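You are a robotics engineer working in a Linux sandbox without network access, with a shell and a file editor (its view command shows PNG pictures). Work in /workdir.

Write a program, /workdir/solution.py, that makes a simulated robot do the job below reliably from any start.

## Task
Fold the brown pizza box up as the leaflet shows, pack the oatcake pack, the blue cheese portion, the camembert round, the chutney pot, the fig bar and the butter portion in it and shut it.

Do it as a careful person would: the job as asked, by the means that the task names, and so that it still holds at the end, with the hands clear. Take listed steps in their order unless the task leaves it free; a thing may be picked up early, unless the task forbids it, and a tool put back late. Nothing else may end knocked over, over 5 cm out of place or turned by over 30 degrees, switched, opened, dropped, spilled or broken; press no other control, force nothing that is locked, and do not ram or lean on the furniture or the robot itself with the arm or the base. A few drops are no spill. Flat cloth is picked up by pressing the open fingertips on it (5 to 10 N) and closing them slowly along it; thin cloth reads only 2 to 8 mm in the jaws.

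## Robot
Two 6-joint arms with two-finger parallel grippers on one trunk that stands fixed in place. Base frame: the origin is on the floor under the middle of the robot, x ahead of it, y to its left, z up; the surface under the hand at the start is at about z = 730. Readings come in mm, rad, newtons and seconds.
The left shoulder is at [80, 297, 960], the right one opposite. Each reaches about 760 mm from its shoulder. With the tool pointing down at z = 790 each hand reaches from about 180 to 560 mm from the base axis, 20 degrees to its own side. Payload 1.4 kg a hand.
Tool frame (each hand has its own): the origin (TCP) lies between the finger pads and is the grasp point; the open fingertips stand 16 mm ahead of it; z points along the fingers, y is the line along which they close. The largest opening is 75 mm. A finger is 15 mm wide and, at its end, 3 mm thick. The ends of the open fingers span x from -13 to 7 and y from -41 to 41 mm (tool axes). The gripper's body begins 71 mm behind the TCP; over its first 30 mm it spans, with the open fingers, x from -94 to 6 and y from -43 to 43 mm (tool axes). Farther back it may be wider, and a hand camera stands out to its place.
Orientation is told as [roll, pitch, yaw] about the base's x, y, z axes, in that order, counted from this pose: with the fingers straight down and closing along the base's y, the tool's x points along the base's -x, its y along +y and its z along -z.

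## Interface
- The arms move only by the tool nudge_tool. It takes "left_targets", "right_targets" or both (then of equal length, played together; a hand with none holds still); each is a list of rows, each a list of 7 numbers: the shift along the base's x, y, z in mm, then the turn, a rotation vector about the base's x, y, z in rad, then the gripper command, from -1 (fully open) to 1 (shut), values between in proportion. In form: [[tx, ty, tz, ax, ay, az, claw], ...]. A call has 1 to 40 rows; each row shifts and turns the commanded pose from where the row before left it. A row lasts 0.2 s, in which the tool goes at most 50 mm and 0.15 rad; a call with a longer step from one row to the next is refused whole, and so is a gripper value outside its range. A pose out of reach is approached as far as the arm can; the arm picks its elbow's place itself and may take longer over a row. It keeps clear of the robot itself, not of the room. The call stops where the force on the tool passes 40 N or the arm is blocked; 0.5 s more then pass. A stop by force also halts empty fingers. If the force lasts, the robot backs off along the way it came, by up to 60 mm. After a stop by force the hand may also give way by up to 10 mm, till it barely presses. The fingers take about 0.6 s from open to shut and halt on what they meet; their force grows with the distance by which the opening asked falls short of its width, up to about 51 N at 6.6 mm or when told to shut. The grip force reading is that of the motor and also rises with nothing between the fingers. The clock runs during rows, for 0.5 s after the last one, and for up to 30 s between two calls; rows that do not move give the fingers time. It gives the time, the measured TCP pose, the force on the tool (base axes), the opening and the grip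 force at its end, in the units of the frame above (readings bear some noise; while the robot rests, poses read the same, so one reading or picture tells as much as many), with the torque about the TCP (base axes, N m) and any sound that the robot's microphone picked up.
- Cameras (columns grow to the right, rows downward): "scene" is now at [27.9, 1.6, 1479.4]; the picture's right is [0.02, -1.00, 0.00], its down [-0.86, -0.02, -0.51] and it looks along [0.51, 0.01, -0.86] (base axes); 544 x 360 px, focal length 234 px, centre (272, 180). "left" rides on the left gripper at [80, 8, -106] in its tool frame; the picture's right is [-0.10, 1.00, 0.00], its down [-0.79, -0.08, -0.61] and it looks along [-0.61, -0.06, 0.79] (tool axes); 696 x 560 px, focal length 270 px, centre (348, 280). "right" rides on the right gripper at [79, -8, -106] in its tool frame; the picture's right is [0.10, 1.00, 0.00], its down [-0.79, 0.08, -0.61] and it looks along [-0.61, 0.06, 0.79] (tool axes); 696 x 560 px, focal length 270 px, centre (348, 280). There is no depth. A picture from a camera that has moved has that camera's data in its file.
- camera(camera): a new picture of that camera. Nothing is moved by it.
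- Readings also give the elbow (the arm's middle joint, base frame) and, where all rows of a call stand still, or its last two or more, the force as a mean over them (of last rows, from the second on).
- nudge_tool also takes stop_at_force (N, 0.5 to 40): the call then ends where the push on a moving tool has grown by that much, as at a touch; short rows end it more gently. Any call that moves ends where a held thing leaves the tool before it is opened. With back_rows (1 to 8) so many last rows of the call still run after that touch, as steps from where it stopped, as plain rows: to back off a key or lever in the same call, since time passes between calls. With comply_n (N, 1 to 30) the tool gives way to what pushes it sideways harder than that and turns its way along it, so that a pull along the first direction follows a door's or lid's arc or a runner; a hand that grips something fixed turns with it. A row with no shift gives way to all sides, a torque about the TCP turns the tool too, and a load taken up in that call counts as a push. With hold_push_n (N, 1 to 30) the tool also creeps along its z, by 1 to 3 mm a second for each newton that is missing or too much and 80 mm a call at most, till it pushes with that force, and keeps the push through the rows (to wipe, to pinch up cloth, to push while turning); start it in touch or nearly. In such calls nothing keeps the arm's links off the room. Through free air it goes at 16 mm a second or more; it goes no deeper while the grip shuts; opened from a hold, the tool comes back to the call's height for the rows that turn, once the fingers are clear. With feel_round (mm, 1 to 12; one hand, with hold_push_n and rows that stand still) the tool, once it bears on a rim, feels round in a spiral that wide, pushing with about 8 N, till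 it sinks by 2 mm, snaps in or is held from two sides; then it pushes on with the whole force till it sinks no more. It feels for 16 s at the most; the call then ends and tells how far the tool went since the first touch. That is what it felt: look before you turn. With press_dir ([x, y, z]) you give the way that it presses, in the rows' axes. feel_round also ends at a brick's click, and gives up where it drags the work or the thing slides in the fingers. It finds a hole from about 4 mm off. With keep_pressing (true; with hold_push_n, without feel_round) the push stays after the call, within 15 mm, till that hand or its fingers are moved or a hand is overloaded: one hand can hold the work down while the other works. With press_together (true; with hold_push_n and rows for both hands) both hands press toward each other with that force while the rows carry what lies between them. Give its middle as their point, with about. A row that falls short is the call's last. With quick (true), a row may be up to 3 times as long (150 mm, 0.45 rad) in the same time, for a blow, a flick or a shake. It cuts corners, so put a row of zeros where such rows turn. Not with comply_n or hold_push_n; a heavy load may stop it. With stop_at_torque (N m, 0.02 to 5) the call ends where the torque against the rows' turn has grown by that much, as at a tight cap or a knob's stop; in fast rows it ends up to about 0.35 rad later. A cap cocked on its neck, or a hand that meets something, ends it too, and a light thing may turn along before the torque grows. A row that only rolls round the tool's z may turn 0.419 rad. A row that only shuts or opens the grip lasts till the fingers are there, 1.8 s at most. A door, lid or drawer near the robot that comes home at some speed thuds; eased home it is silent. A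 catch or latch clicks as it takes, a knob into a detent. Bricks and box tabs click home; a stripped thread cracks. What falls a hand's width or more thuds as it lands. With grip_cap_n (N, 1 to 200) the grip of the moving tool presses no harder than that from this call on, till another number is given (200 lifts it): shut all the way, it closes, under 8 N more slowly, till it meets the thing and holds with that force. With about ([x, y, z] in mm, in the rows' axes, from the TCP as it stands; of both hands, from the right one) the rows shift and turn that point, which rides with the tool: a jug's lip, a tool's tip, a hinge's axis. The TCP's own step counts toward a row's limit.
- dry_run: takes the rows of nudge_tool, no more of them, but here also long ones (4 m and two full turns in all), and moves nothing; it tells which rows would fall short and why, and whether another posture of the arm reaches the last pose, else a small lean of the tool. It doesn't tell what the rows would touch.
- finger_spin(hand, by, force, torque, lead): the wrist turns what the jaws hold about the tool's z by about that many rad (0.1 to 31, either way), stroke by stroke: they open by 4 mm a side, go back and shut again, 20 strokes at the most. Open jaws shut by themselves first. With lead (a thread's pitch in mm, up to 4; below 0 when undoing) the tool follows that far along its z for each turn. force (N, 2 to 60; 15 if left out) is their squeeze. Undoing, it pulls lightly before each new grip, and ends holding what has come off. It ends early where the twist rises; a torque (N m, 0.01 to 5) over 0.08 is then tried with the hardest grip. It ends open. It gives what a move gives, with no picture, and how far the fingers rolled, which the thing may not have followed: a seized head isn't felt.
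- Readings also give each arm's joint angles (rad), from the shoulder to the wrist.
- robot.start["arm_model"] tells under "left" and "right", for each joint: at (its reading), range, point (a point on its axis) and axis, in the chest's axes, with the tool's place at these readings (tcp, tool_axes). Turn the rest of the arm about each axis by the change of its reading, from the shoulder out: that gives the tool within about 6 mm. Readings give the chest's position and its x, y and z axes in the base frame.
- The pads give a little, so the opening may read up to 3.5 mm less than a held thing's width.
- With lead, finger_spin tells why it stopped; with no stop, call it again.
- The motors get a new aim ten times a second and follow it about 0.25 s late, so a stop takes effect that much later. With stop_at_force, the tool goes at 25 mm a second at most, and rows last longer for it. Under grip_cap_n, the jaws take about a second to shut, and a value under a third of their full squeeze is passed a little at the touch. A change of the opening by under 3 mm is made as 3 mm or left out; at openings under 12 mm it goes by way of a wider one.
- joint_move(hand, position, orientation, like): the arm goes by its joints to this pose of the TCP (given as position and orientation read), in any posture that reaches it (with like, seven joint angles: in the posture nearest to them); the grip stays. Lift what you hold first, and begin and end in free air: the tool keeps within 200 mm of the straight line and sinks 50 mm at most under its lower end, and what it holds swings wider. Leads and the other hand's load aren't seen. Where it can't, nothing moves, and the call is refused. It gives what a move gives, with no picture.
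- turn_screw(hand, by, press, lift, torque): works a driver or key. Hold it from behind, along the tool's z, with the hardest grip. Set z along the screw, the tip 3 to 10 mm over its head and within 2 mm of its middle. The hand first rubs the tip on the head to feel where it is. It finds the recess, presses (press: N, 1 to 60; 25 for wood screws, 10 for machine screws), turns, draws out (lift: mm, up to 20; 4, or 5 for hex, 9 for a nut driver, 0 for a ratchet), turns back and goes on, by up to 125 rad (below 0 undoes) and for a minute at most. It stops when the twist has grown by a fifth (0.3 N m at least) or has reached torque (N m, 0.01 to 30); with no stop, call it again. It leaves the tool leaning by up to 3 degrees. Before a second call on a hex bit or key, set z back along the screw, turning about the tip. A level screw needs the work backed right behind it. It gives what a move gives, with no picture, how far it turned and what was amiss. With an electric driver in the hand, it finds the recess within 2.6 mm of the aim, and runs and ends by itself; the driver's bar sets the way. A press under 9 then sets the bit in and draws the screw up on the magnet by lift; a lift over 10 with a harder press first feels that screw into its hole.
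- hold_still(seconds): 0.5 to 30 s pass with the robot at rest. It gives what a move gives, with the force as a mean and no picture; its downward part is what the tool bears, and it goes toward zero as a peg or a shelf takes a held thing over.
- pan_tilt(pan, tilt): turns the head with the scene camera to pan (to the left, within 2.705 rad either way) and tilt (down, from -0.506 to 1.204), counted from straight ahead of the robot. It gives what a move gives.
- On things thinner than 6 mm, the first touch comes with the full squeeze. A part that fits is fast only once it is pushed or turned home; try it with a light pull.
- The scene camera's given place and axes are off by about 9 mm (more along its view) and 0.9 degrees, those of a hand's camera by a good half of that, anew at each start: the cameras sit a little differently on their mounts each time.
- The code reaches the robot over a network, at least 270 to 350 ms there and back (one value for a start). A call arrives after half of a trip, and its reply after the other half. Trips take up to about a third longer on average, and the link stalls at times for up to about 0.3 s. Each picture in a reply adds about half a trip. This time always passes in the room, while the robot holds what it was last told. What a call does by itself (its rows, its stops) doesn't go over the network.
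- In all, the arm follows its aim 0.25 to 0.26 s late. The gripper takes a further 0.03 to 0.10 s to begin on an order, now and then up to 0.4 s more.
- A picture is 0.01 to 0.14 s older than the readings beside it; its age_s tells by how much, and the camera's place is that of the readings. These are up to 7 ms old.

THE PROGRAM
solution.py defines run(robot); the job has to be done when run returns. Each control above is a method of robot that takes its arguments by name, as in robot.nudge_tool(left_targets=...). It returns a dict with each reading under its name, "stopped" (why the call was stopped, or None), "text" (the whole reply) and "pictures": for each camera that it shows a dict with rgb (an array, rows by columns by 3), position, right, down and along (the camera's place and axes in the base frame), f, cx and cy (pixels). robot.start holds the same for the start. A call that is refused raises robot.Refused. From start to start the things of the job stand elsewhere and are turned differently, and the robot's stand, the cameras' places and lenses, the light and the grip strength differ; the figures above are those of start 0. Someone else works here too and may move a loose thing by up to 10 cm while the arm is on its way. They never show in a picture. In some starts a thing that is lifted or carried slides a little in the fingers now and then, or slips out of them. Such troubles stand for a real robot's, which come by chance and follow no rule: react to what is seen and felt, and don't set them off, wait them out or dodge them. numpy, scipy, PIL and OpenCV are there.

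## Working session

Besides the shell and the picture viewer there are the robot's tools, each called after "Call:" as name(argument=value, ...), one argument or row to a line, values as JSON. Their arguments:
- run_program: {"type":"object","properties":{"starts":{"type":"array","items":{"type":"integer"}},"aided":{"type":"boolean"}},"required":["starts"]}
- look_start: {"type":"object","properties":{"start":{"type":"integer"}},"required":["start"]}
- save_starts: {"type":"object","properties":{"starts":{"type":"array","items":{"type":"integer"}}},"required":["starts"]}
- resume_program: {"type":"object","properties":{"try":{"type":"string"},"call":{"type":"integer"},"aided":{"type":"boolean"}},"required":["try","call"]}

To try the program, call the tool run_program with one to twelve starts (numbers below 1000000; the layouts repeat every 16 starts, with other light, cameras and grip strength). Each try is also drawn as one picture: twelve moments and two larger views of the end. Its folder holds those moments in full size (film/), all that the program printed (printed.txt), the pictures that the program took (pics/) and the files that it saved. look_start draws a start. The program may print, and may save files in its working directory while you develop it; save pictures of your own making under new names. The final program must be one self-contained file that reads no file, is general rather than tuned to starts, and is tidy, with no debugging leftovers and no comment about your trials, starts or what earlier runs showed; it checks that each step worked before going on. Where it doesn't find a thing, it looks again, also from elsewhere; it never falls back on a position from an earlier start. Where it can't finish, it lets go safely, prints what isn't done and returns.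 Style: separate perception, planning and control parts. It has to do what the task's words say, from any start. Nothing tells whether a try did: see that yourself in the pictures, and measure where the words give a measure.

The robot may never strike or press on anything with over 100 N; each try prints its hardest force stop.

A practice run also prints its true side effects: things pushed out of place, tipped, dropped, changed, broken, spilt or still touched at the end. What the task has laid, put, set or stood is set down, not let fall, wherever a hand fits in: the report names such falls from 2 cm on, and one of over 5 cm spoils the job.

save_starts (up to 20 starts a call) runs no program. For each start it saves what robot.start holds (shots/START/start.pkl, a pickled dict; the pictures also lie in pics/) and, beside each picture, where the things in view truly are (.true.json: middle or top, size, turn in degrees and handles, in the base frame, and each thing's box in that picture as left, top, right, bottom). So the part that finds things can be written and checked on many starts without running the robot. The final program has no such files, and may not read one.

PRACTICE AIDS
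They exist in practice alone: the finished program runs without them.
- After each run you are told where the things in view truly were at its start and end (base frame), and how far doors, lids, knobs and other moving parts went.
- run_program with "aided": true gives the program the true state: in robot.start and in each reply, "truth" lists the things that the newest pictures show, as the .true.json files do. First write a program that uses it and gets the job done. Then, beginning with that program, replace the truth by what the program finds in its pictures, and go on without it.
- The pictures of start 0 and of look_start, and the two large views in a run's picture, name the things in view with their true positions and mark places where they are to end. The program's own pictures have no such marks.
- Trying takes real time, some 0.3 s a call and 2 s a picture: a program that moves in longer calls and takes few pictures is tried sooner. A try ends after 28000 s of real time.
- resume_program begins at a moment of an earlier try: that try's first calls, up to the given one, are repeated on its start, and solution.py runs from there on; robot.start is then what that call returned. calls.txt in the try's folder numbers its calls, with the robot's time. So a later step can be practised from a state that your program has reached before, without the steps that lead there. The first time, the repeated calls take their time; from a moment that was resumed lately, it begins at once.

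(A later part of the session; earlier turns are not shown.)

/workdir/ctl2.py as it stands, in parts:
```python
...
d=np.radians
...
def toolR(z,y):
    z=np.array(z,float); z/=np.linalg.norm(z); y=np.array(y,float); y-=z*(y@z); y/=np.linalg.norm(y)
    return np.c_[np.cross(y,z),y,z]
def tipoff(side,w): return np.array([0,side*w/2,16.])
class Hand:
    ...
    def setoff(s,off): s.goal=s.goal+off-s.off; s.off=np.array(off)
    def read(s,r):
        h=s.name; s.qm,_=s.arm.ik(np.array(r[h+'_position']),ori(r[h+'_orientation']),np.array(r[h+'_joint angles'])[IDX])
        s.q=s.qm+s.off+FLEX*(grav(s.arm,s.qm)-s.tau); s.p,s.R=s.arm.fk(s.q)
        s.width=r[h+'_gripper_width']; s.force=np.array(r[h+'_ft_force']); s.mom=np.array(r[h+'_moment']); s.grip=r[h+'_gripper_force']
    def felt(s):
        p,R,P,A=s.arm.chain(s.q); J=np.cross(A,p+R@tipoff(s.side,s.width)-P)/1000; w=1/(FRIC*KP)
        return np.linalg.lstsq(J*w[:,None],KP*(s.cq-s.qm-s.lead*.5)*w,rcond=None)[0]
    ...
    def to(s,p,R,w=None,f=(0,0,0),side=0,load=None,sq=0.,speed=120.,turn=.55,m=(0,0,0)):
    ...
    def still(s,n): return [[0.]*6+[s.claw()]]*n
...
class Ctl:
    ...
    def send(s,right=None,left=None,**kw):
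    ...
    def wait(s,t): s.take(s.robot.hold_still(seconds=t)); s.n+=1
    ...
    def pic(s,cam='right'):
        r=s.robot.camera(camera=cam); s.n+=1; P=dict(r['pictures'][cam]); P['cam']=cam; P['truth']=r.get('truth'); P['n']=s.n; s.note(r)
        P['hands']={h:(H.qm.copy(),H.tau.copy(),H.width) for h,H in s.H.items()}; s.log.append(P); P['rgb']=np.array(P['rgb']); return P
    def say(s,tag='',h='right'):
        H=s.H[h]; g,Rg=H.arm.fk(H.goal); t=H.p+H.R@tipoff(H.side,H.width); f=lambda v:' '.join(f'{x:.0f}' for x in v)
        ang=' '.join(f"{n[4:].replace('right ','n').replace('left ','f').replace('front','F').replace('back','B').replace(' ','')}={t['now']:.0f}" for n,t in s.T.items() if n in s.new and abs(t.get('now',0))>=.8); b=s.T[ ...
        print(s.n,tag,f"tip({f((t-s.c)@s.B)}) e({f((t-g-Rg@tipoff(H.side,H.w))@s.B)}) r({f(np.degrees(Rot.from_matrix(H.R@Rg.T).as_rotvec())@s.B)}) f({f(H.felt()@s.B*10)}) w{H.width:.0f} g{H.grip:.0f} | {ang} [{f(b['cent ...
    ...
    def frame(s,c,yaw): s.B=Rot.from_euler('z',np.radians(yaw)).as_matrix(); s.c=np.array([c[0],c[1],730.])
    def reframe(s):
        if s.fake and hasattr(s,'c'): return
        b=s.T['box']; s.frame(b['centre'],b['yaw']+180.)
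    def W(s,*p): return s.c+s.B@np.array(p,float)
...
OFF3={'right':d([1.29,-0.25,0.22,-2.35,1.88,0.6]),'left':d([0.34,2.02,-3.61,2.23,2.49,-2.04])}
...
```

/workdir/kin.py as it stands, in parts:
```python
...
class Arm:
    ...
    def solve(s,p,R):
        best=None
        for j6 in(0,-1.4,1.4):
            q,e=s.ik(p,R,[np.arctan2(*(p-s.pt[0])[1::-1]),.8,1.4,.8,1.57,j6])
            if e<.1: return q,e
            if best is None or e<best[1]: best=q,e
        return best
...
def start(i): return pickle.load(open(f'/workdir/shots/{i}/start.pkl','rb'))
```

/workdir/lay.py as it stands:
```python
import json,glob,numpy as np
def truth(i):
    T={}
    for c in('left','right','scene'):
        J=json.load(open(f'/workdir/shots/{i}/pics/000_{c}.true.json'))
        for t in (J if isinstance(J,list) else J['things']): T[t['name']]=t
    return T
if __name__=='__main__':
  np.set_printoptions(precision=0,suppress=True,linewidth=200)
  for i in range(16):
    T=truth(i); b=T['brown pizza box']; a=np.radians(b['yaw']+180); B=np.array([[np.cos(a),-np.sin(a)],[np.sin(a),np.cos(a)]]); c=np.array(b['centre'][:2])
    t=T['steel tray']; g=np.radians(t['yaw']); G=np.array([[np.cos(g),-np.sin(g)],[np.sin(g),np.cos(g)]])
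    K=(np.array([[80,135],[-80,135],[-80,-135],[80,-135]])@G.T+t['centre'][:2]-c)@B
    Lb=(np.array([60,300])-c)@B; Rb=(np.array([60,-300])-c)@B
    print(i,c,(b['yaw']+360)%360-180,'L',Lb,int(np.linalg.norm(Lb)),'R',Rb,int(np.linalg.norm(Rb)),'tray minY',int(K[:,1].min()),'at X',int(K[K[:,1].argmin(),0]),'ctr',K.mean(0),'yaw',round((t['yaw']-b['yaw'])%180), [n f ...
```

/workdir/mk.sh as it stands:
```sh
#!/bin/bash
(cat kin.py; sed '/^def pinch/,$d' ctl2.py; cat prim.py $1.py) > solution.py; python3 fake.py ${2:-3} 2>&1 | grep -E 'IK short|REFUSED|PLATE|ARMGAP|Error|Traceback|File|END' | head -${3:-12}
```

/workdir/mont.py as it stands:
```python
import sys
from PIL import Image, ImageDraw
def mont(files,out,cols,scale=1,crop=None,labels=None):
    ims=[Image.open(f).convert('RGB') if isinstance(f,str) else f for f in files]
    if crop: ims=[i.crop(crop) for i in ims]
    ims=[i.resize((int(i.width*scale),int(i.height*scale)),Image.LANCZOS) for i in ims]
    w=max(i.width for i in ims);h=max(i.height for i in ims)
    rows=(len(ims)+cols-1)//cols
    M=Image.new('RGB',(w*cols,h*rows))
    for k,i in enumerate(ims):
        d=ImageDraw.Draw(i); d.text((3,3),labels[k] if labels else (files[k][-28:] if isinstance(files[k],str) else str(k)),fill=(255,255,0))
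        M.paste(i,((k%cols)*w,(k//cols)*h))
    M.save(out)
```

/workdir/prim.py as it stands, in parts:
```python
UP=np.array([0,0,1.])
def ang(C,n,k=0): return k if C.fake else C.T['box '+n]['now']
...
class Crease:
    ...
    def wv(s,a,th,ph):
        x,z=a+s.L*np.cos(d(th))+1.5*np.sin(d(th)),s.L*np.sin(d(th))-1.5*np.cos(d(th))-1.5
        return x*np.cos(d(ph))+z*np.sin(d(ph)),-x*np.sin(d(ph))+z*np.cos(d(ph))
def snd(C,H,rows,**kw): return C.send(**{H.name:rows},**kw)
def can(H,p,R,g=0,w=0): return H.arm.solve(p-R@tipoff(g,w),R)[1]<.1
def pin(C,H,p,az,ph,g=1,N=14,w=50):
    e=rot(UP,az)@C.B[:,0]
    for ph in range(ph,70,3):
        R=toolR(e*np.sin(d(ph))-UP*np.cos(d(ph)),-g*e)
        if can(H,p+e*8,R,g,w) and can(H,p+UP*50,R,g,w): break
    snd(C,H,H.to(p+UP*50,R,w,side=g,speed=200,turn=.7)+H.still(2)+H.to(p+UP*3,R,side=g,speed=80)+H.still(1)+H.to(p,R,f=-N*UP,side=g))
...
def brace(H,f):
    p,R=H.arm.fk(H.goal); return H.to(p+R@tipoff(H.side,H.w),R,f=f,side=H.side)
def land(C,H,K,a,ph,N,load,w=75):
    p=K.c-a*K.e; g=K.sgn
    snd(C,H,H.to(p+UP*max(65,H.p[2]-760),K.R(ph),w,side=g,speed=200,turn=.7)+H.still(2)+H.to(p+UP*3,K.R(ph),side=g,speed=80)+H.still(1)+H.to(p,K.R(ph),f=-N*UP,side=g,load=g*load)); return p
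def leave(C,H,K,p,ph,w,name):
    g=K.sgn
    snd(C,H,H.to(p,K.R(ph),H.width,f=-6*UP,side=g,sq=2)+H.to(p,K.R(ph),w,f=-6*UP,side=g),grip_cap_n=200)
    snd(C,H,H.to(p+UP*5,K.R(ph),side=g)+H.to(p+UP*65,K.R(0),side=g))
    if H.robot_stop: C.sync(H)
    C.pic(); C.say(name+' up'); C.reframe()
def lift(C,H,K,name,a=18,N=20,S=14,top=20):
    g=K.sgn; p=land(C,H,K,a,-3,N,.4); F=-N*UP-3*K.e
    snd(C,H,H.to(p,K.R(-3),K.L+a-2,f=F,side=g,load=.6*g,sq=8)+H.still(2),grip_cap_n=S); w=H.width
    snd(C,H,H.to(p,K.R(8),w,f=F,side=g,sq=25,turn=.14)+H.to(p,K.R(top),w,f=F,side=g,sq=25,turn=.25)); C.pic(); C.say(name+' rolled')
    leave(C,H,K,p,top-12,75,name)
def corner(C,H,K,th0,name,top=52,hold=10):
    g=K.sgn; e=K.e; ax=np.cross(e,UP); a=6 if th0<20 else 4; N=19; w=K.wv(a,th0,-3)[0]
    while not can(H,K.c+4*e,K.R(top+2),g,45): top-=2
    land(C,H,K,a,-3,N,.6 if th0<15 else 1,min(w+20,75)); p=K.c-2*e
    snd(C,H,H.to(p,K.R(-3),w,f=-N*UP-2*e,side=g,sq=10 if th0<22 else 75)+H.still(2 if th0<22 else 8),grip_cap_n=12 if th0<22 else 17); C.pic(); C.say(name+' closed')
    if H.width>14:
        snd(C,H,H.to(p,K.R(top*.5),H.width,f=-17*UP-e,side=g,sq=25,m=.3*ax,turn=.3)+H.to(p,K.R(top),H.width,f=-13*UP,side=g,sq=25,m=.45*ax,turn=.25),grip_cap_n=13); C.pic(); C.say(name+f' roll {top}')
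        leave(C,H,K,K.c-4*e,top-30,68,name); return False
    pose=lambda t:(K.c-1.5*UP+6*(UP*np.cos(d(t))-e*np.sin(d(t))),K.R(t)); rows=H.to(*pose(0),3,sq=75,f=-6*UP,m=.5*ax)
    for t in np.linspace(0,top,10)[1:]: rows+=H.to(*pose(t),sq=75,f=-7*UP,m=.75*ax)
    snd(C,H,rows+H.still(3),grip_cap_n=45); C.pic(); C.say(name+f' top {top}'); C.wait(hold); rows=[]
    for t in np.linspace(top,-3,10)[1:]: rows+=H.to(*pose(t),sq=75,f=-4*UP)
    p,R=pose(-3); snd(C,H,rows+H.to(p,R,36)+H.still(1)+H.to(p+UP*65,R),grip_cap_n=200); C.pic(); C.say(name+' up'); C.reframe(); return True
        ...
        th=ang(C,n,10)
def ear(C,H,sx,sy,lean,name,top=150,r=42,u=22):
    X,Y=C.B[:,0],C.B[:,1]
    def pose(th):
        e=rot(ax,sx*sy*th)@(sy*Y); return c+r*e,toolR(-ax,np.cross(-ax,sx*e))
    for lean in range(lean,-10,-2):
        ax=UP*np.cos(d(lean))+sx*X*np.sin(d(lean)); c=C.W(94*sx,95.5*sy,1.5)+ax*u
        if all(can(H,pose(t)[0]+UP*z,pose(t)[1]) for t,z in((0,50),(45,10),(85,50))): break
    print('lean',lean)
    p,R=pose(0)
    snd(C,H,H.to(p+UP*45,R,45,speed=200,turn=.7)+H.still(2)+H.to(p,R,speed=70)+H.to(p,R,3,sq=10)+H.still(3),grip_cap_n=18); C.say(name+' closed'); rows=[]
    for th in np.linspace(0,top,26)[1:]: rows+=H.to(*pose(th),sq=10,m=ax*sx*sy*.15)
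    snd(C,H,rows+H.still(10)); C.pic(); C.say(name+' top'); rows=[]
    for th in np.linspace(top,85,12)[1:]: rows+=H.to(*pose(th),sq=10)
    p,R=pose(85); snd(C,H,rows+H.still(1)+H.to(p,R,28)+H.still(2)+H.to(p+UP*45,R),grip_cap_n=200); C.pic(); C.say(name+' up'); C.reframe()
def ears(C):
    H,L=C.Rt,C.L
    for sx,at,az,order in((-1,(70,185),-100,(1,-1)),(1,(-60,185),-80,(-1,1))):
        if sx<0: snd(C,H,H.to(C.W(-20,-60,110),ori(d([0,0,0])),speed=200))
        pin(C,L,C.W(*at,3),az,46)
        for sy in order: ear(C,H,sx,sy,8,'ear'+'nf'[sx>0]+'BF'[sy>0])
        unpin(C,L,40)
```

```bash
cd /workdir; cut -c1-200 runs/036_start3/printed.txt | head -70; cat show.py; cat fake.py
```

```text
6 dragged tip(5 -96 61) e(3 1 -2) r(-0 -0 -0) f(-1 2 18) w75 g0 |  [419 -183 0 t0]
10 r lift rolled tip(-85 -2 2) e(-9 -2 -1) r(-1 1 -0) f(30 2 -187) w53 g10 | nside=32 [419 -183 1 t0]
13 r lift up tip(-76 3 69) e(0 3 1) r(1 -0 0) f(2 -4 6) w75 g0 | nside=11 [419 -183 1 t0]
16 r corner closed tip(-95 -2 1) e(-3 -2 -2) r(-0 0 -0) f(22 -0 -187) w52 g0 | nside=8 [417 -183 1 t0]
18 r corner roll 46 tip(-94 -2 3) e(-2 -2 -0) r(-0 -0 0) f(-14 6 -110) w44 g10 | nside=57 [417 -182 1 t0]
21 r corner up tip(-91 2 68) e(-1 2 -0) r(0 0 0) f(2 -3 10) w68 g0 | nside=20 [416 -182 1 t0]
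24 r corner closed tip(-97 -2 1) e(-5 -2 -2) r(-1 0 -0) f(28 -7 -224) w42 g14 | nside=10 Fwall=1 Bwall=2 [415 -182 1 t7]
26 r corner roll 46 tip(-94 -2 4) e(-2 -2 1) r(-0 1 0) f(-18 2 -129) w42 g14 | nside=51 Fwall=1 [416 -182 1 t0]
29 r corner up tip(-91 1 69) e(-1 1 1) r(1 0 0) f(2 -0 20) w68 g0 | nside=21 Fwall=1 [416 -182 1 t0]
32 r corner closed tip(-96 -3 1) e(-4 -3 -2) r(-1 0 -0) f(25 -3 -212) w43 g15 | nside=11 Fwall=1 [414 -181 1 t2]
34 r corner roll 46 tip(-94 -3 4) e(-2 -3 1) r(-1 1 0) f(-15 5 -121) w43 g14 | nside=58 Fwall=1 [415 -181 1 t0]
37 r corner up tip(-91 1 69) e(-1 1 1) r(0 0 0) f(3 1 16) w68 g0 | nside=29 Fwall=1 [415 -181 1 t0]
40 r corner closed tip(-96 -2 2) e(-4 -2 -1) r(-1 0 -0) f(26 -4 -209) w43 g14 | nside=14 Fwall=1 [413 -180 2 t2]
42 r corner roll 46 tip(-94 -2 4) e(-2 -2 1) r(-1 0 -0) f(-13 5 -118) w43 g13 | nside=61 [414 -180 2 t0]
45 r corner up tip(-90 0 67) e(0 0 -1) r(0 0 0) f(-4 5 37) w68 g0 | nside=31 [414 -180 2 t0]
48 r corner closed tip(-96 -4 2) e(-4 -4 -1) r(-1 1 -0) f(25 0 -198) w43 g14 | nside=14 Fwall=1 Bwall=1 [412 -180 2 t4]
50 r corner roll 46 tip(-94 -4 4) e(-2 -4 1) r(-1 1 0) f(-15 7 -121) w43 g14 | nside=59 Fwall=1 [413 -180 2 t0]
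53 r corner up tip(-91 1 67) e(-1 1 -1) r(0 0 0) f(-1 2 28) w68 g0 | nside=31 Fwall=1 [413 -180 2 t0]
STOP stopped in row 13 (right hand): the arm was blocked (hand on something outside); the commanded pose is now the measured one
58 l lift rolled tip(80 -1 0) e(3 -0 2) r(0 0 0) f(0 0 0) w58 g0 | nside=31 fside=13 [413 -180 2 t0]
62 l lift up tip(75 0 70) e(-1 0 2) r(0 0 0) f(0 -3 -11) w75 g0 | fside=13 [412 -180 2 t0]
65 l corner closed tip(91 4 0) e(-1 4 -3) r(1 -0 0) f(-25 -1 -171) w56 g10 | fside=13 [414 -179 2 t0]
67 l corner roll 52 tip(91 2 3) e(-1 2 0) r(0 2 1) f(-4 -6 -85) w30 g0 | nside=31 fside=17 [404 -181 3 t0]
70 l corner up tip(105 3 70) e(15 3 2) r(1 -3 0) f(-21 -4 -8) w68 g0 | fside=16 [406 -180 3 t0]
73 l corner closed tip(91 2 0) e(-1 2 -3) r(0 -0 -0) f(-26 2 -160) w53 g8 | fside=17 [406 -180 3 t0]
75 l corner roll 52 tip(93 1 6) e(1 1 3) r(0 -0 0) f(-2 -3 -107) w41 g8 | nside=31 fside=72 [401 -181 3 t0]
78 l corner up tip(102 3 71) e(12 3 3) r(1 -3 0) f(-22 -5 6) w68 g0 | fside=26 [400 -181 4 t0]
81 l corner closed tip(97 4 0) e(5 4 -3) r(1 -1 -0) f(-24 0 -165) w41 g8 | fside=31 [399 -181 4 t0]
83 l corner roll 52 tip(92 3 4) e(0 3 1) r(1 -0 0) f(-5 -4 -102) w36 g9 | nside=31 fside=90 [397 -182 4 t0]
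86 l corner up tip(103 2 70) e(13 2 2) r(1 -3 0) f(-23 -3 11) w68 g0 | fside=45 [401 -181 5 t0]
89 l corner closed tip(93 3 0) e(1 3 -3) r(1 1 -0) f(-17 1 -165) w24 g2 | nside=31 fside=69 [402 -181 5 t0]
91 l corner roll 52 tip(92 0 3) e(-0 0 0) r(1 2 1) f(-35 -0 -64) w2 g28 | nside=31 fFear=-8 fBear=-8 fside=138 [400 -182 6 t0]
94 l corner up tip(103 2 69) e(13 2 1) r(1 -3 0) f(-21 -3 3) w68 g0 | fside=72 [401 -181 6 t0]
97 l corner closed tip(91 1 0) e(-1 1 -3) r(1 1 -0) f(-19 4 -165) w7 g16 | nside=31 fside=90 [401 -181 6 t0]
99 l corner top 52 tip(83 -2 4) e(-6 -2 -2) r(0 2 0) f(-13 4 -5) w5 g53 | nside=30 fside=133 [388 -185 7 t0]
102 l corner up tip(98 -3 71) e(4 -3 -1) r(-1 -1 0) f(-4 3 13) w36 g0 | nside=30 fFear=-1 fBear=-1 fside=79 [405 -181 6 t0]
lean 8
105 earnF closed tip(-99 135 21) e(-2 -2 -2) r(-0 -0 0) f(-1 -1 3) w0 g0 | nFear=-2 nside=30 fFear=-1 fside=79 [404 -181 6 t0]
107 earnF top tip(-76 58 24) e(0 -1 -2) r(0 0 -1) f(0 0 15) w0 g0 | nFear=-2 nside=30 fFear=-1 fside=79 [404 -181 6 t0]
109 earnF up tip(-50 101 76) e(6 2 2) r(1 -1 0) f(-8 -3 17) w28 g0 | nFear=-2 nside=30 fFear=-1 fside=79 [404 -181 6 t0]
lean 8
110 earnB closed tip(-100 -136 20) e(-3 2 -4) r(0 0 -0) f(-4 -3 24) w0 g0 | nside=25 nBear=-2 fFear=-1 [404 -181 6 t0]
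112 earnB top tip(-77 -60 25) e(-1 -1 -1) r(-0 0 1) f(-1 4 22) w0 g0 | nside=25 nBear=-2 fFear=-1 [404 -181 6 t0]
114 earnB up tip(-48 -99 76) e(8 0 2) r(0 -2 -0) f(-10 1 22) w28 g0 | nside=25 nBear=-2 fFear=-1 [404 -181 6 t0]
EXTRA 116 left hand out of reach, approached as far as the arm can row 14 (row 14: the arm would meet the robot's body; short by 13.0 mm and 0.035 rad)
Traceback (most recent call last):
  File "solution.py", line 241, in run
    ears(C)
    ~~~~^^^
  File "solution.py", line 232, in ears
    pin(C,L,C.W(*at,3),az,46)
    ~~~^^^^^^^^^^^^^^^^^^^^^^
  File "solution.py", line 176, in pin
    snd(C,H,H.to(p+UP*50,R,w,side=g,speed=200,turn=.7)+H.still(2)+H.to(p+UP*3,R,side=g,speed=80)+H.still(1)+H.to(p,R,f=-N*UP,side=g))
    ~~~^^^^^^^^^^^^^^^^^^^^^^^^^^^^^^^^^^^^^^^^^^^^^^^^^^^^^^^^^^^^^^^^^^^^^^^^^^^^^^^^^^^^^^^^^^^^^^^^^^^^^^^^^^^^^^^^^^^^^^^^^^^^^^
  File "solution.py", line 169, in snd
    def snd(C,H,rows,**kw): return C.send(**{H.name:rows},**kw)
                                   ~~~~~~^^^^^^^^^^^^^^^^^^^^^^
  File "solution.py", line 117, in send
    r=s.robot.nudge_tool(**{h+'_targets':v[k:k+40] for h,v in rows.items()},**kw); s.n+=1; s.take(r)
                                                                                           ~~~~~~^^^
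  File "solution.py", line 135, in take
    print('EXTRA',s.n,k,str(v)[:150]); bad(k)
                                       ~~~^^^
  File "solution.py", line 102, in bad
    assert 'out of reach' not in k
import sys,glob,pickle
from mont import *
run=glob.glob(f'/workdir/runs/{sys.argv[1]}*')[0]; L=pickle.load(open(run+'/log.pkl','rb'))
if len(sys.argv)<3: print([(P['n'],P['cam'][0]) for P in L]); sys.exit()
a=sys.argv[2]
sel=L if a=='all' else [P for P in L if P['cam']==a] if a[0].isalpha() else [P for P in L if int(a.split('-')[0])<=P['n']<=int(a.split('-')[1])] if '-' in a else [P for v in a.split(',') for P in L if P['n']==int(v)]
sc=float(sys.argv[3]) if len(sys.argv)>3 else .6
crop=eval(sys.argv[4]) if len(sys.argv)>4 else None
ims=[Image.fromarray(P['rgb']).rotate(0 if P['cam']=='scene' else 180) for P in sel]
w=(crop[2]-crop[0] if crop else max(i.width for i in ims))*sc
mont(ims,'/workdir/v/m.png',min(len(ims),int(1700//w)),sc,crop=crop,labels=[f"{P['n']} {P['cam']}" for P in sel])
"""ideal kinematic stand-in for the robot: catches crashes and unreachable poses"""
import sys,runpy,os,numpy as np
from kin import *
from lay import truth
class Fake:
    class Refused(Exception): pass
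    def __init__(s,i):
        s.start=start(i); s.T=list(truth(i).values()); s.start['truth']=s.T; s.r={k:v for k,v in s.start.items() if k!='pictures'}
        s.A={h:Arm(s.start,h) for h in('left','right')}; s.p={h:np.array(s.r[h+'_position']) for h in s.A}; s.R={h:ori(s.r[h+'_orientation']) for h in s.A}; s.q={h:np.array(s.r[h+'_joint angles'])[IDX] for h in s.A}; s.t=0; s.n=0; s.said=0
    def nudge_tool(s,left_targets=None,right_targets=None,**kw):
        s.n+=1
        for h,rows in(('left',left_targets),('right',right_targets)):
            if rows is None: continue
            assert 1<=len(rows)<=40
            for r in rows:
                if np.linalg.norm(r[:3])>50 or np.linalg.norm(r[3:6])>.15 or abs(r[6])>1: print('REFUSED',s.n,h,np.round(r,2))
                s.p[h]=s.p[h]+r[:3]; s.R[h]=Rot.from_rotvec(r[3:6]).as_matrix()@s.R[h]; s.q[h],e=s.A[h].ik(s.p[h],s.R[h],s.q[h])
                S=spheres(s.A[h],s.q[h])[12:]; g=(np.hypot(np.maximum(S[:,0]-135,0),np.maximum(abs(S[:,2]-845)-45,0))-S[:,3]).min()
                if g<15 and s.said!=s.n: print('PLATE',s.n,h,round(g)); s.said=s.n
            n=len(rows); s.r[h+'_position']=list(s.p[h]); s.r[h+'_orientation']=list(rpy(s.R[h])); s.r[h+'_joint angles']=list(np.insert(s.q[h],2,0)); s.r[h+'_gripper_width']=(1-rows[-1][6])*37.5
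        g=gap(*[spheres(s.A[h],s.q[h],s.r[h+'_gripper_width']) for h in s.A])
        if g<15: print('ARMGAP',s.n,round(g))
        s.t+=n*.2+.8; s.r['time_s']=s.t
        return dict(s.r,stopped=None,pictures={})
    def hold_still(s,seconds): s.n+=1; return dict(s.r,stopped=None,pictures={})
    def pan_tilt(s,**k): s.n+=1; return dict(s.r,stopped=None,pictures=s.start['pictures'])
    def camera(s,camera): s.n+=1; return dict(pictures=s.start['pictures'],truth=s.T)
if __name__=='__main__':
    os.makedirs('/tmp/fake',exist_ok=True); os.chdir('/tmp/fake'); F=Fake(int(sys.argv[1])); runpy.run_path('/workdir/solution.py')['run'](F); print('END',F.n,F.t)
```

View /workdir/start0/pics/000_scene.png

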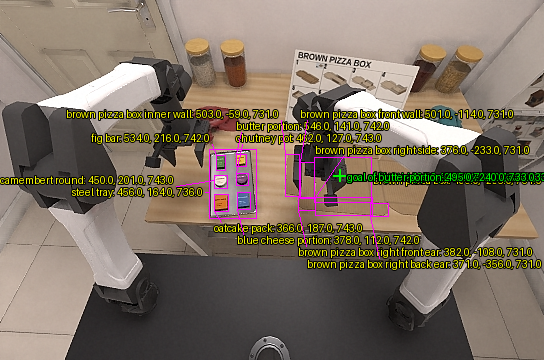

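```bash
cd /workdir
python3 - <<'E'
s=open('prim.py').read()
i=s.index('def corner'); j=s.index('def ear(')
new='''def topmost(H,K,top):
    while not can(H,K.c+4*K.e,K.R(top+2),K.sgn,45): top-=2
    return top
def stick(C,H,K,th0,name,top=52,a=8,S=11):
    g=K.sgn; e=K.e; ax=np.cross(e,UP); N=19; w=K.wv(a,th0,-3)[0]; top=topmost(H,K,top)
    land(C,H,K,a,-3,N,.6 if th0<15 else 1,min(w+18,75)); p=K.c-(a-3)*e
    snd(C,H,H.to(p,K.R(-3),w,f=-N*UP-2*e,side=g,sq=10)+H.still(3),grip_cap_n=S); C.say(name+' closed')
    snd(C,H,H.to(p,K.R(top*.5),H.width,f=-17*UP-e,side=g,sq=25,m=.3*ax,turn=.3)+H.to(p,K.R(top),H.width,f=-13*UP,side=g,sq=25,m=.45*ax,turn=.25),grip_cap_n=S+2); C.pic(); C.say(name+f' roll {top}')
    leave(C,H,K,K.c-4*e,top-22,68,name)
def clamp(C,H,K,th0,name,top=50,hold=10,ph=-14):
    g=K.sgn; e=K.e; ax=np.cross(e,UP); top=topmost(H,K,top)
    pose=lambda t,s,y=0:(K.c-1.5*UP+s*(UP*np.cos(d(t))-e*np.sin(d(t)))+y*(e*np.cos(d(t))+UP*np.sin(d(t))),K.R(t))
    while not all(can(H,*pose(ph-2,s,20)) for s in(10,60)): ph+=2
    dl=d(90+ph-th0); yB=max(K.L*np.sin(dl),0)+10; yA=-8; s0=max(yB*np.tan(d(-ph))+1,4); s=min(max(K.L*(1-np.cos(dl))+s0-3,10),K.L-20)
    p,R=pose(ph,s0,(yA+yB)/2)
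    snd(C,H,H.to(p+UP*60,R,yB-yA,speed=200,turn=.7)+H.still(2)+H.to(p,R,speed=80)+H.to(p,R,f=-2*UP)+H.still(1)); C.say(name+f' ph{ph} s{s:.0f}')
    snd(C,H,H.to(*pose(ph,s),3,sq=75,f=-5*UP,m=.4*ax,speed=70)+H.still(5),grip_cap_n=200); C.pic(); C.say(name+' shut'); rows=[]; ok=H.width<12
    if ok:
        for t in np.linspace(ph,top,12)[1:]: rows+=H.to(*pose(t,s),sq=75,f=-6*UP,m=.7*ax)
        snd(C,H,rows+H.still(3)); C.pic(); C.say(name+f' top {top}'); C.wait(hold); rows=[]
        for t in np.linspace(top,-3,10)[1:]: rows+=H.to(*pose(t,s),sq=75,f=-3*UP)
        ph=-3
    p,R=pose(ph,s); snd(C,H,rows+H.to(p,R,40 if ok else 70)+H.still(1)+H.to(p+UP*55,R)); C.pic(); C.say(name+' up'); C.reframe(); return ok
def fold3(C,K,n,name,**kw):
    th=0
    for k in range(6):
        if th<7: lift(C,C.Rt,K(),name+' lift',top=24)
        elif th<23: stick(C,C.Rt,K(),th,name+' stick')
        elif clamp(C,C.Rt,K(),th,name+' clamp',**kw) or C.fake: break
        th=ang(C,n,[10,28][min(k,1)])
def side(C,sx,n): fold3(C,lambda:Crease(C.W(94*sx,0,3),sx*C.B[:,0],49,sx),n,'nf'[sx>0])
'''
s=s[:i]+new+s[j:]
s=s.replace("(1,(-60,185),-80,(-1,1))","(1,(-20,185),-90,(-1,1))")
open('prim.py','w').write(s)
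E
./mk.sh e27 3
```

```text
IK short right [ 344.6 -186.3  749.4] 31.3
END 74 178.79999999999993
```

```bash
cd /workdir; cat > g3.py <<'E'
exec(open('kin.py').read()); exec(open('ctl2.py').read()); exec(open('prim.py').read())
st=start(3); A=Arm(st,'right')
for sx in(-1,1):
  K=Crease(np.array([420+94*sx,-185,733.]),[sx,0,0],49,sx)
  for ph in(-20,-14,-8,0,25,40,46,52,58):
    e=K.e; p=K.c+16*(UP*np.cos(d(ph))-e*np.sin(d(ph))); R=K.R(ph); q,er=A.solve(p-R@tipoff(0,0),R); print(sx,ph,np.round(q,2).tolist(),round(er,1))
print(A.rng.round(2).tolist())
E
python3 g3.py
```

```text
-1 -20 [0.68, 0.34, 2.52, 0.01, 1.79, -0.92] 0.0
-1 -14 [0.63, 0.36, 2.42, 0.16, 1.71, -0.95] 0.0
-1 -8 [0.59, 0.41, 2.32, 0.3, 1.65, -0.99] 0.0
-1 0 [0.54, 0.48, 2.17, 0.49, 1.57, -1.03] 0.0
-1 25 [0.43, 0.83, 1.65, 1.06, 1.39, -1.18] 0.0
-1 40 [0.38, 1.11, 1.26, 1.43, 1.33, -1.27] 0.0
-1 46 [0.37, 1.24, 1.08, 1.54, 1.31, -1.31] 16.7
-1 52 [0.36, 1.4, 0.78, 1.54, 1.29, -1.34] 84.1
-1 58 [0.35, 1.73, 0.06, 1.54, 1.27, -1.38] 181.0
1 -20 [0.3, 1.6, 0.03, 1.54, 1.47, -1.29] 35.5
1 -14 [0.31, 1.57, 0.09, 1.54, 1.5, -1.27] 8.7
1 -8 [0.32, 1.23, 0.76, 1.28, 1.53, -1.25] 0.0
1 0 [0.34, 1.03, 1.15, 0.96, 1.57, -1.23] 0.0
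1 25 [0.41, 0.72, 1.87, 0.15, 1.74, -1.2] 0.0
1 40 [0.45, 0.7, 2.15, -0.35, 1.86, -1.21] 0.0
1 46 [0.47, 0.74, 2.23, -0.57, 1.9, -1.23] 0.0
1 52 [0.49, 0.79, 2.29, -0.79, 1.95, -1.25] 0.0
1 58 [0.51, 0.87, 2.33, -1.01, 2.0, -1.28] 0.0
[[-2.58, 3.02], [-1.54, 2.06], [0.03, 3.05], [-1.54, 1.54], [0.03, 3.11], [-2.06, 2.06]]
```

```bash
cd /workdir; python3 - <<'E'
s=open('prim.py').read()
s=s.replace("g=K.sgn; e=K.e; ax=np.cross(e,UP); top=topmost(H,K,top)\n    pose","g=K.sgn; e=K.e; ax=np.cross(e,UP)\n    pose")
s=s.replace("    p,R=pose(ph,s0,(yA+yB)/2)\n","    p,R=pose(ph,s0,(yA+yB)/2)\n    while not can(H,*pose(top+2,s)): top-=2\n")
open('prim.py','w').write(s)
E
./mk.sh e27 3
```

```text
END 74 178.79999999999993
```

Call:
run_program(
  starts=[3],
  aided=true,
)

```text
start 3: the program ran to its end; ended at 250 s after 83 calls; force stops 0; side effects: none; picture: runs/037_start3/film.png
truly, at the start (base frame, mm): brown pizza box middle [419.0, -136.0, 731.0], turned -179.0 degrees; oatcake pack middle [337.0, 185.0, 743.0], turned -85.0 degrees; brown pizza box inside top [419.0, -138.0, 733.0], turned -179.0 degrees; blue cheese portion middle [343.0, 109.0, 742.0], turned -85.0 degrees; camembert round middle [422.0, 192.0, 743.0], turned -85.0 degrees; chutney pot middle [428.0, 117.0, 743.0], turned -85.0 degrees; fig bar middle [506.0, 200.0, 742.0], turned -85.0 degrees; butter portion middle [513.0, 124.0, 742.0], turned -85.0 degrees; brown pizza box right front ear middle [297.0, -14.0, 731.0], turned to -0.0 degrees (shut 90.0, open 0.0); brown pizza box right side middle [300.0, -139.0, 731.0], turned to 0.0 degrees (shut 90.0, open 0.0); brown pizza box front wall middle [415.0, -12.0, 731.0], turned to -0.0 degrees (shut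 90.0, open 0.0); brown pizza box wall top middle [415.0, 15.0, 731.0], turned to -0.0 degrees (shut 90.0, open 0.0); brown pizza box inner wall middle [414.0, 43.0, 731.0], turned to 0.0 degrees (shut 90.0, open 0.0); brown pizza box right back ear middle [303.0, -262.0, 731.0], turned to 0.0 degrees (shut 90.0, open 0.0); steel tray middle [425.0, 154.0, 736.0], turned -85.0 degrees; brown pizza box left front ear middle [534.0, -8.0, 731.0], turned to -0.0 degrees (shut 90.0, open 0.0)
truly, at the end (base frame, mm): brown pizza box middle [404.0, -182.0, 732.0], turned 179.0 degrees; oatcake pack middle [337.0, 185.0, 743.0], turned -85.0 degrees; brown pizza box inside top [404.0, -184.0, 733.0], turned 179.0 degrees; blue cheese portion middle [343.0, 109.0, 742.0], turned -85.0 degrees; camembert round middle [422.0, 192.0, 743.0], turned -85.0 degrees; chutney pot middle [428.0, 117.0, 743.0], turned -85.0 degrees; fig bar middle [506.0, 200.0, 742.0], turned -85.0 degrees; butter portion middle [513.0, 124.0, 742.0], turned -85.0 degrees; brown pizza box left front ear middle [475.0, -83.0, 760.0], turned to 80.5 degrees (shut 90.0, open 0.0); brown pizza box inner wall middle [408.0, -3.0, 732.0], turned to 0.4 degrees (shut 90.0, open 0.0); brown pizza box wall top middle [408.0, -31.0, 732.0], turned to 0.6 degrees (shut 90.0, open 0.0); brown pizza box front wall middle [407.0, -59.0, 732.0], turned to -1.1 degrees (shut 90.0, open 0.0); brown pizza box right front ear middle [336.0, -83.0, 763.0], turned to 84.8 degrees (shut 90.0, open 0.0); brown pizza box left side middle [501.0, -185.0, 756.0], turned to 83.5 degrees (shut 90.0, open 0.0); steel tray middle [425.0, 154.0, 736.0], turned -85.0 degrees; brown pizza box right side middle [305.0, -180.0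, 756.0], turned to 77.3 degrees (shut 90.0, open 0.0)
truly, parts that move: brown pizza box right front ear turns from 90 (shut) to 0 (open) degrees: -0 at the start, -1 to 150.4 on the way, 84.8 at the end; brown pizza box right side turns from 90 (shut) to 0 (open) degrees: 0 at the start, 0 to 130.2 on the way, 77.3 at the end; brown pizza box front wall turns from 90 (shut) to 0 (open) degrees: -0 at the start, -2.6 to 0.4 on the way, -1.1 at the end; brown pizza box wall top turns from 90 (shut) to 0 (open) degrees: -0 at the start, -0.1 to 0.7 on the way, 0.6 at the end; brown pizza box inner wall turns from 90 (shut) to 0 (open) degrees: 0 at the start, -0.1 to 1.4 on the way, 0.4 at the end; brown pizza box right back ear turns from 90 (shut) to 0 (open) degrees: 0 at the start, -0.5 to 150.2 on the way, 84.5 at the end; brown pizza box left front ear turns from 90 (shut) to 0 (open) degrees: -0 at the start, -10.2 to 142.6 on the way, 80.5 at the end; brown pizza box back wall turns from 90 (shut) to 0 (open) degrees: -0 at the start, -0 to 0.5 on the way, 0.1 at the end
e=17 [402 -187 -1 t0]
43 f stick up tip(96 -0 70) e(6 -0 2) r(0 -2 -0) f(-13 -0 11) w68 g0 | nside=77 fside=17 [402 -186 -1 t0]
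45 f stick closed tip(89 2 -0) e(0 2 -3) r(1 -0 -0) f(-25 3 -168) w56 g7 | nside=77 fside=17 [403 -186 -1 t0]
47 f stick roll 52 tip(90 1 4) e(1 1 1) r(1 0 0) f(-18 -1 -82) w43 g8 | nside=76 fside=69 [395 -187 -1 t0]
50 f stick up tip(103 2 71) e(13 2 3) r(1 -3 -0) f(-21 -4 0) w68 g0 | nside=76 fside=31 [395 -187 -1 t0]
51 f clamp ph-6 s23 tip(113 -1 2) e(-2 -1 -4) r(0 0 -0) f(-3 1 -8) w57 g0 | nside=76 fside=31 [395 -187 -1 t0]
53 f clamp shut tip(104 2 30) e(7 2 6) r(0 -1 -0) f(13 3 -59) w2 g53 | nside=76 fside=85 [399 -184 -1 t0]
55 f clamp top 50 tip(77 -0 20) e(-0 -0 4) r(1 -1 -0) f(-1 -0 -30) w2 g53 | nside=76 fFear=-8 fBear=-8 fside=140 [401 -182 -2 t0]
58 f clamp up tip(98 -3 79) e(3 -3 -0) r(-1 -0 -0) f(-4 4 15) w40 g0 | nside=76 fFear=-1 fBear=-1 fside=84 [405 -182 -1 t0]
lean 8
61 earnF closed tip(-97 136 24) e(0 -1 0) r(-0 -0 1) f(-1 -1 -7) w2 g25 | nFear=-1 nside=81 fFear=-1 fside=84 [405 -181 -1 t0]
63 earnF top tip(-74 62 28) e(2 3 1) r(1 -0 -1) f(0 -7 7) w2 g25 | nFear=150 nside=82 Fwall=-3 innerwall=1 fFear=-1 fside=84 [405 -182 -1 t1]
65 earnF up tip(-49 101 77) e(6 2 2) r(0 -1 -0) f(-6 -1 5) w29 g0 | nFear=85 nside=77 Fwall=-2 fFear=-1 fside=84 [405 -182 -1 t0]
lean 8
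66 earnB closed tip(-95 -139 23) e(2 -1 0) r(1 -1 -1) f(10 16 -70) w2 g18 | nside=80 Fwall=-2 fFear=-1 [405 -182 -1 t0]
68 earnB top tip(-73 -57 28) e(3 2 2) r(0 -1 0) f(2 -6 -13) w3 g18 | nFear=85 nside=80 Fwall=-1 nBear=150 fFear=-1 [405 -182 -1 t0]
70 earnB up tip(-47 -99 78) e(9 0 4) r(1 -2 -0) f(-7 1 -3) w28 g0 | nFear=85 nside=77 Fwall=-2 nBear=84 fFear=-1 [406 -182 -1 t0]
lean 8
73 earfB closed tip(99 -139 23) e(2 -1 -1) r(-0 -1 0) f(-5 2 3) w2 g17 | nFear=85 fFear=-1 [405 -182 -1 t0]
75 earfB top tip(76 -54 26) e(-0 5 -0) r(1 0 -0) f(3 -12 -2) w3 g18 | nFear=85 Fwall=-2 innerwall=1 fFear=-1 fBear=150 fside=82 [404 -182 -1 t0]
77 earfB up tip(55 -99 74) e(-0 -0 0) r(-0 -0 0) f(3 -0 30) w28 g0 | nFear=85 Fwall=-1 fFear=-1 fBear=84 fside=82 [404 -182 -1 t0]
lean 6
78 earfF closed tip(98 138 20) e(1 0 -3) r(0 -1 -0) f(-8 -2 11) w3 g18 | nFear=85 nside=77 Fwall=-1 fside=85 [404 -182 -1 t0]
80 earfF top tip(76 68 23) e(0 8 -3) r(2 -0 -3) f(-0 -13 8) w4 g18 | nFear=85 Fwall=-1 fFear=143 fBear=84 fside=84 [404 -182 -1 t0]
82 earfF up tip(55 97 73) e(1 -2 0) r(0 -0 -0) f(0 2 22) w28 g0 | nFear=85 nside=77 Fwall=-1 fFear=80 fside=84 [404 -182 -1 t0]
```

```bash
cd /workdir; cut -c1-170 runs/037_start3/printed.txt | head -18; ls runs/037_start3/film; cp prim.py prim_037.py
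```

```text
6 dragged tip(6 -95 62) e(3 1 -1) r(0 -0 -0) f(-2 2 17) w75 g0 |  [418 -185 0 t0]
10 n lift rolled tip(-89 -2 2) e(-13 -2 -1) r(-0 1 0) f(25 5 -172) w34 g0 | nside=10 [421 -184 0 t0]
13 n lift up tip(-75 1 69) e(1 1 1) r(1 -0 0) f(-3 2 26) w75 g0 | nside=10 [421 -184 0 t0]
15 n stick closed tip(-93 -3 1) e(-4 -3 -2) r(-1 1 -0) f(31 -5 -215) w56 g0 | nside=10 [420 -184 0 t0]
17 n stick roll 46 tip(-94 -3 3) e(-5 -3 -0) r(-0 -0 0) f(-11 8 -104) w44 g11 | nside=59 [419 -184 0 t0]
20 n stick up tip(-93 1 67) e(-3 1 -1) r(0 1 0) f(7 -3 8) w68 g0 | nside=26 [419 -184 0 t0]
21 n clamp ph-14 s27 tip(-127 -5 5) e(-10 -5 -4) r(-0 2 -0) f(2 2 -10) w56 g0 | nside=26 [419 -184 0 t0]
23 n clamp shut tip(-99 -1 33) e(2 -1 5) r(-0 -1 -0) f(-7 2 -89) w2 g53 | nside=74 [420 -181 0 t0]
25 n clamp top 40 tip(-77 -3 25) e(-1 -3 3) r(-1 0 0) f(-34 3 -65) w2 g53 | nside=130 [411 -183 0 t0]
28 n clamp up tip(-91 2 85) e(4 2 1) r(0 -1 0) f(-7 1 23) w40 g0 | nside=77 [408 -186 -2 t0]
33 f lift rolled tip(79 1 1) e(3 1 -2) r(1 0 0) f(-44 4 -154) w63 g8 | nside=77 fside=37 [409 -186 -2 t0]
36 f lift up tip(86 3 71) e(10 3 3) r(1 -3 0) f(-16 -7 -8) w75 g0 | nside=77 fside=16 [407 -186 -2 t0]
38 f stick closed tip(88 3 0) e(-1 3 -3) r(1 -0 -0) f(-26 -0 -170) w58 g8 | nside=77 fside=16 [409 -186 -2 t0]
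40 f stick roll 52 tip(89 2 4) e(0 2 1) r(1 2 1) f(-14 -6 -77) w31 g0 | nside=77 fside=17 [402 -187 -1 t0]
43 f stick up tip(96 -0 70) e(6 -0 2) r(0 -2 -0) f(-13 -0 11) w68 g0 | nside=77 fside=17 [402 -186 -1 t0]
45 f stick closed tip(89 2 -0) e(0 2 -3) r(1 -0 -0) f(-25 3 -168) w56 g7 | nside=77 fside=17 [403 -186 -1 t0]
47 f stick roll 52 tip(90 1 4) e(1 1 1) r(1 0 0) f(-18 -1 -82) w43 g8 | nside=76 fside=69 [395 -187 -1 t0]
50 f stick up tip(103 2 71) e(13 2 3) r(1 -3 -0) f(-21 -4 0) w68 g0 | nside=76 fside=31 [395 -187 -1 t0]
00_0s.png
01_23s.png
02_34s.png
03_53s.png
04_71s.png
05_90s.png
06_101s.png
07_123s.png
08_147s.png
09_183s.png
10_211s.png
11_250s.png
```

View /workdir/runs/037_start3/film.png

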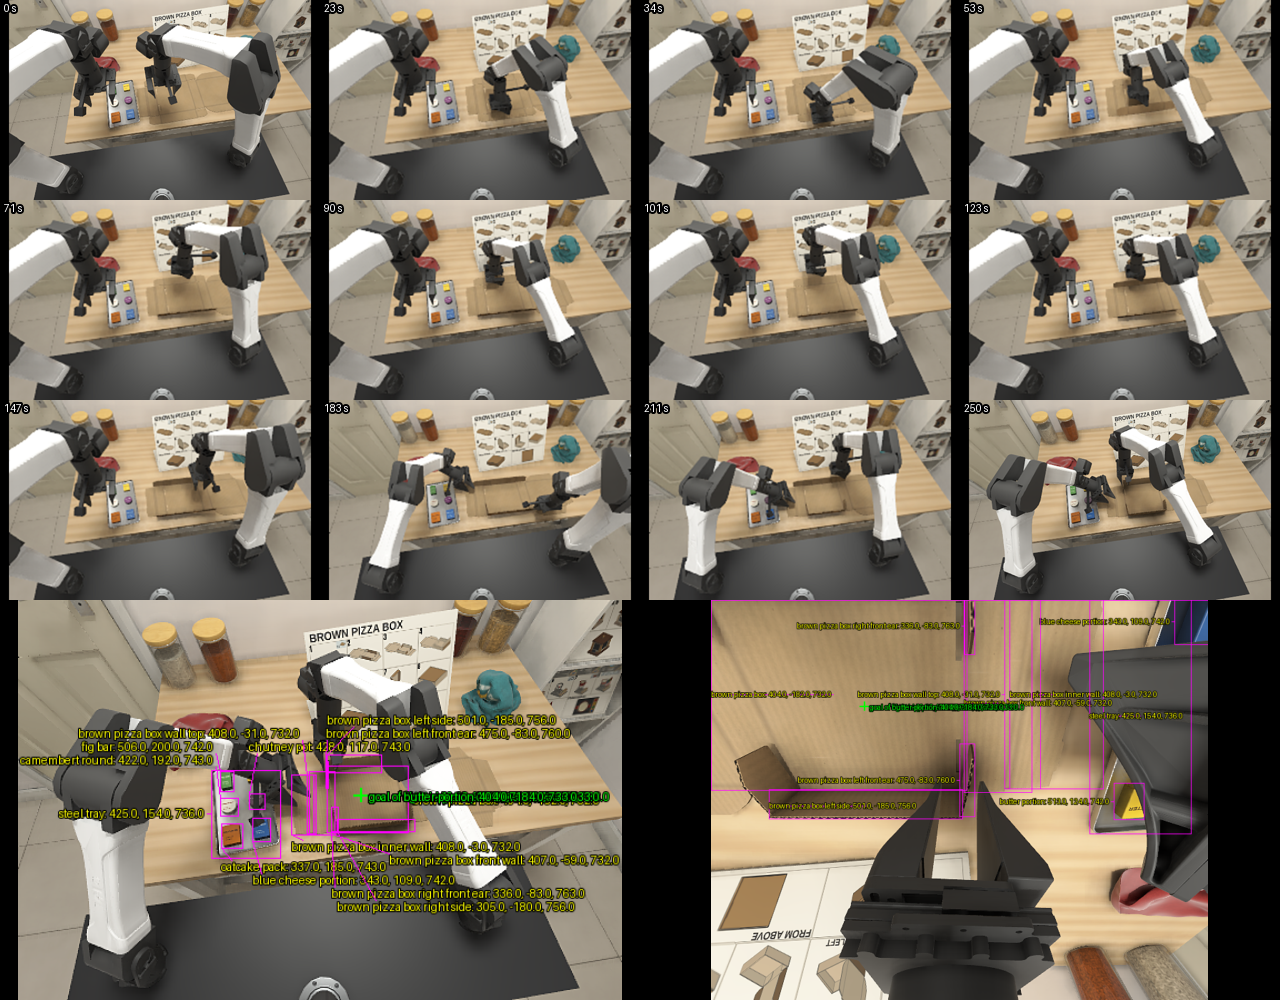

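```bash
cd /workdir; cat >> prim.py <<'E'
def frontR(C,ph,lean):
    X,Y=C.B[:,0],C.B[:,1]; z=(Y*np.sin(d(ph))-UP*np.cos(d(ph)))*np.cos(d(lean))+X*np.sin(d(lean)); return toolR(z,Y*np.cos(d(ph))+UP*np.sin(d(ph)))
def track(C,H,p,R,w,name,side=0,add=(0,0,0),cap=9,speed=60,**kw):
    f=H.felt()+add; f[:2]*=min(1,cap/max(np.linalg.norm(f[:2]),1e-6)); f[2]=np.clip(f[2],-18,8)
    snd(C,H,H.to(p,R,w,f=f,side=side,speed=speed,**kw))
    if name: C.pic(); C.say(name,H.name)
def front_prep(C):
    H,L=C.Rt,C.L; C.send(left=L.to(C.W(0,310,130),frontR(C,-40,10),0,speed=200)); K=lambda:Crease(C.W(-25,151.5,3),C.B[:,1],50,-1)
    C.send(H.to(C.W(-25,140,100),K().R(0),75,speed=200,turn=.7))
    for k in range(4):
        th=ang(C,'inner wall',[0,12,25,25][k])+ang(C,'wall top',0)
        if th<7: lift(C,H,K(),'F lift',a=14,top=36)
        elif th<16: stick(C,H,K(),th,'F stick',top=46,a=7)
        else: break
def front_sweep(C,x0=-5):
    H,L=C.Rt,C.L; X,Y=C.B[:,0],C.B[:,1]; P=lambda y,z:C.W(x0,99+y,1.5+z)
    C.send(H.to(C.W(-25,0,100),H.R,speed=200)); pin(C,H,C.W(-25,-25,3),90,24,g=-1,N=19,w=30); C.say('pinned')
    lean=6
    while not all(can(L,P(y,z),frontR(C,ph,lean-3),-1,42) for y,z,ph in((-40,30,0),(-38,55,-15))): lean+=2
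    print('lean',lean); R=lambda ph,l=lean:frontR(C,ph,l)
    C.send(left=L.to(P(118,45),R(-40,8),0,side=-1,speed=150)+L.still(2)+L.to(P(112,5),R(-40,8),side=-1,speed=60)+L.to(P(88,5),R(-40,8),side=-1,speed=50)); C.pic(); C.say('under','left')
    C.send(right=brace(H,-19*UP+2*Y))
    track(C,L,P(70,42),R(-40,10),0,'s1',-1,add=-2*Y+UP)
    track(C,L,P(42,66),R(-36,14),0,'s2',-1,add=-1.5*Y)
    track(C,L,P(5,74),R(-28,18),0,'s3',-1,add=-1.5*Y-UP)
    track(C,L,P(-28,68),R(-20),42,'s4',-1,add=-Y-3*UP)
    track(C,L,P(-38,54),R(-12),44,'s5',-1,add=-3*UP)
    track(C,L,P(-40,40),R(-4),44,'s6',-1,add=-2*UP)
    track(C,L,P(-38,28),R(0),42,'s7',-1,add=-UP)
    C.send(left=L.to(P(-3.5,26),R(0),10,f=-3*Y-7*UP,sq=75,speed=40)+L.still(5)); C.pic(); C.say('shut','left'); print(C.last['text'][:300])
    C.send(left=L.to(P(-3.5,26),R(0),40)+L.still(2)); C.pic(); C.say('open','left')
    C.send(left=L.to(P(-3.5,90),R(0))); C.pic(); C.say('up','left')
E
cat > e28.py <<'E'
def run(robot):
    C=Ctl(robot,('037',83)); H=C.Rt
    if C.fake:
        H.setoff(OFF3['right']); C.L.setoff(OFF3['left']); C.frame((404,-182),-1)
    C.reframe()
    front_prep(C); front_sweep(C)
E
./mk.sh e28 3
```

```text
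END 41 56.40000000000001
```

Call:
resume_program(
  try="037",
  call=83,
  aided=true,
)

```text
refused: try: one of 026_start3, 027_start3, 028_start3, 029_start3, 030_start3, 031_start3, 032_start3, 033_start3, 034_start3, 035_start3, 036_start3, 037_start3
```

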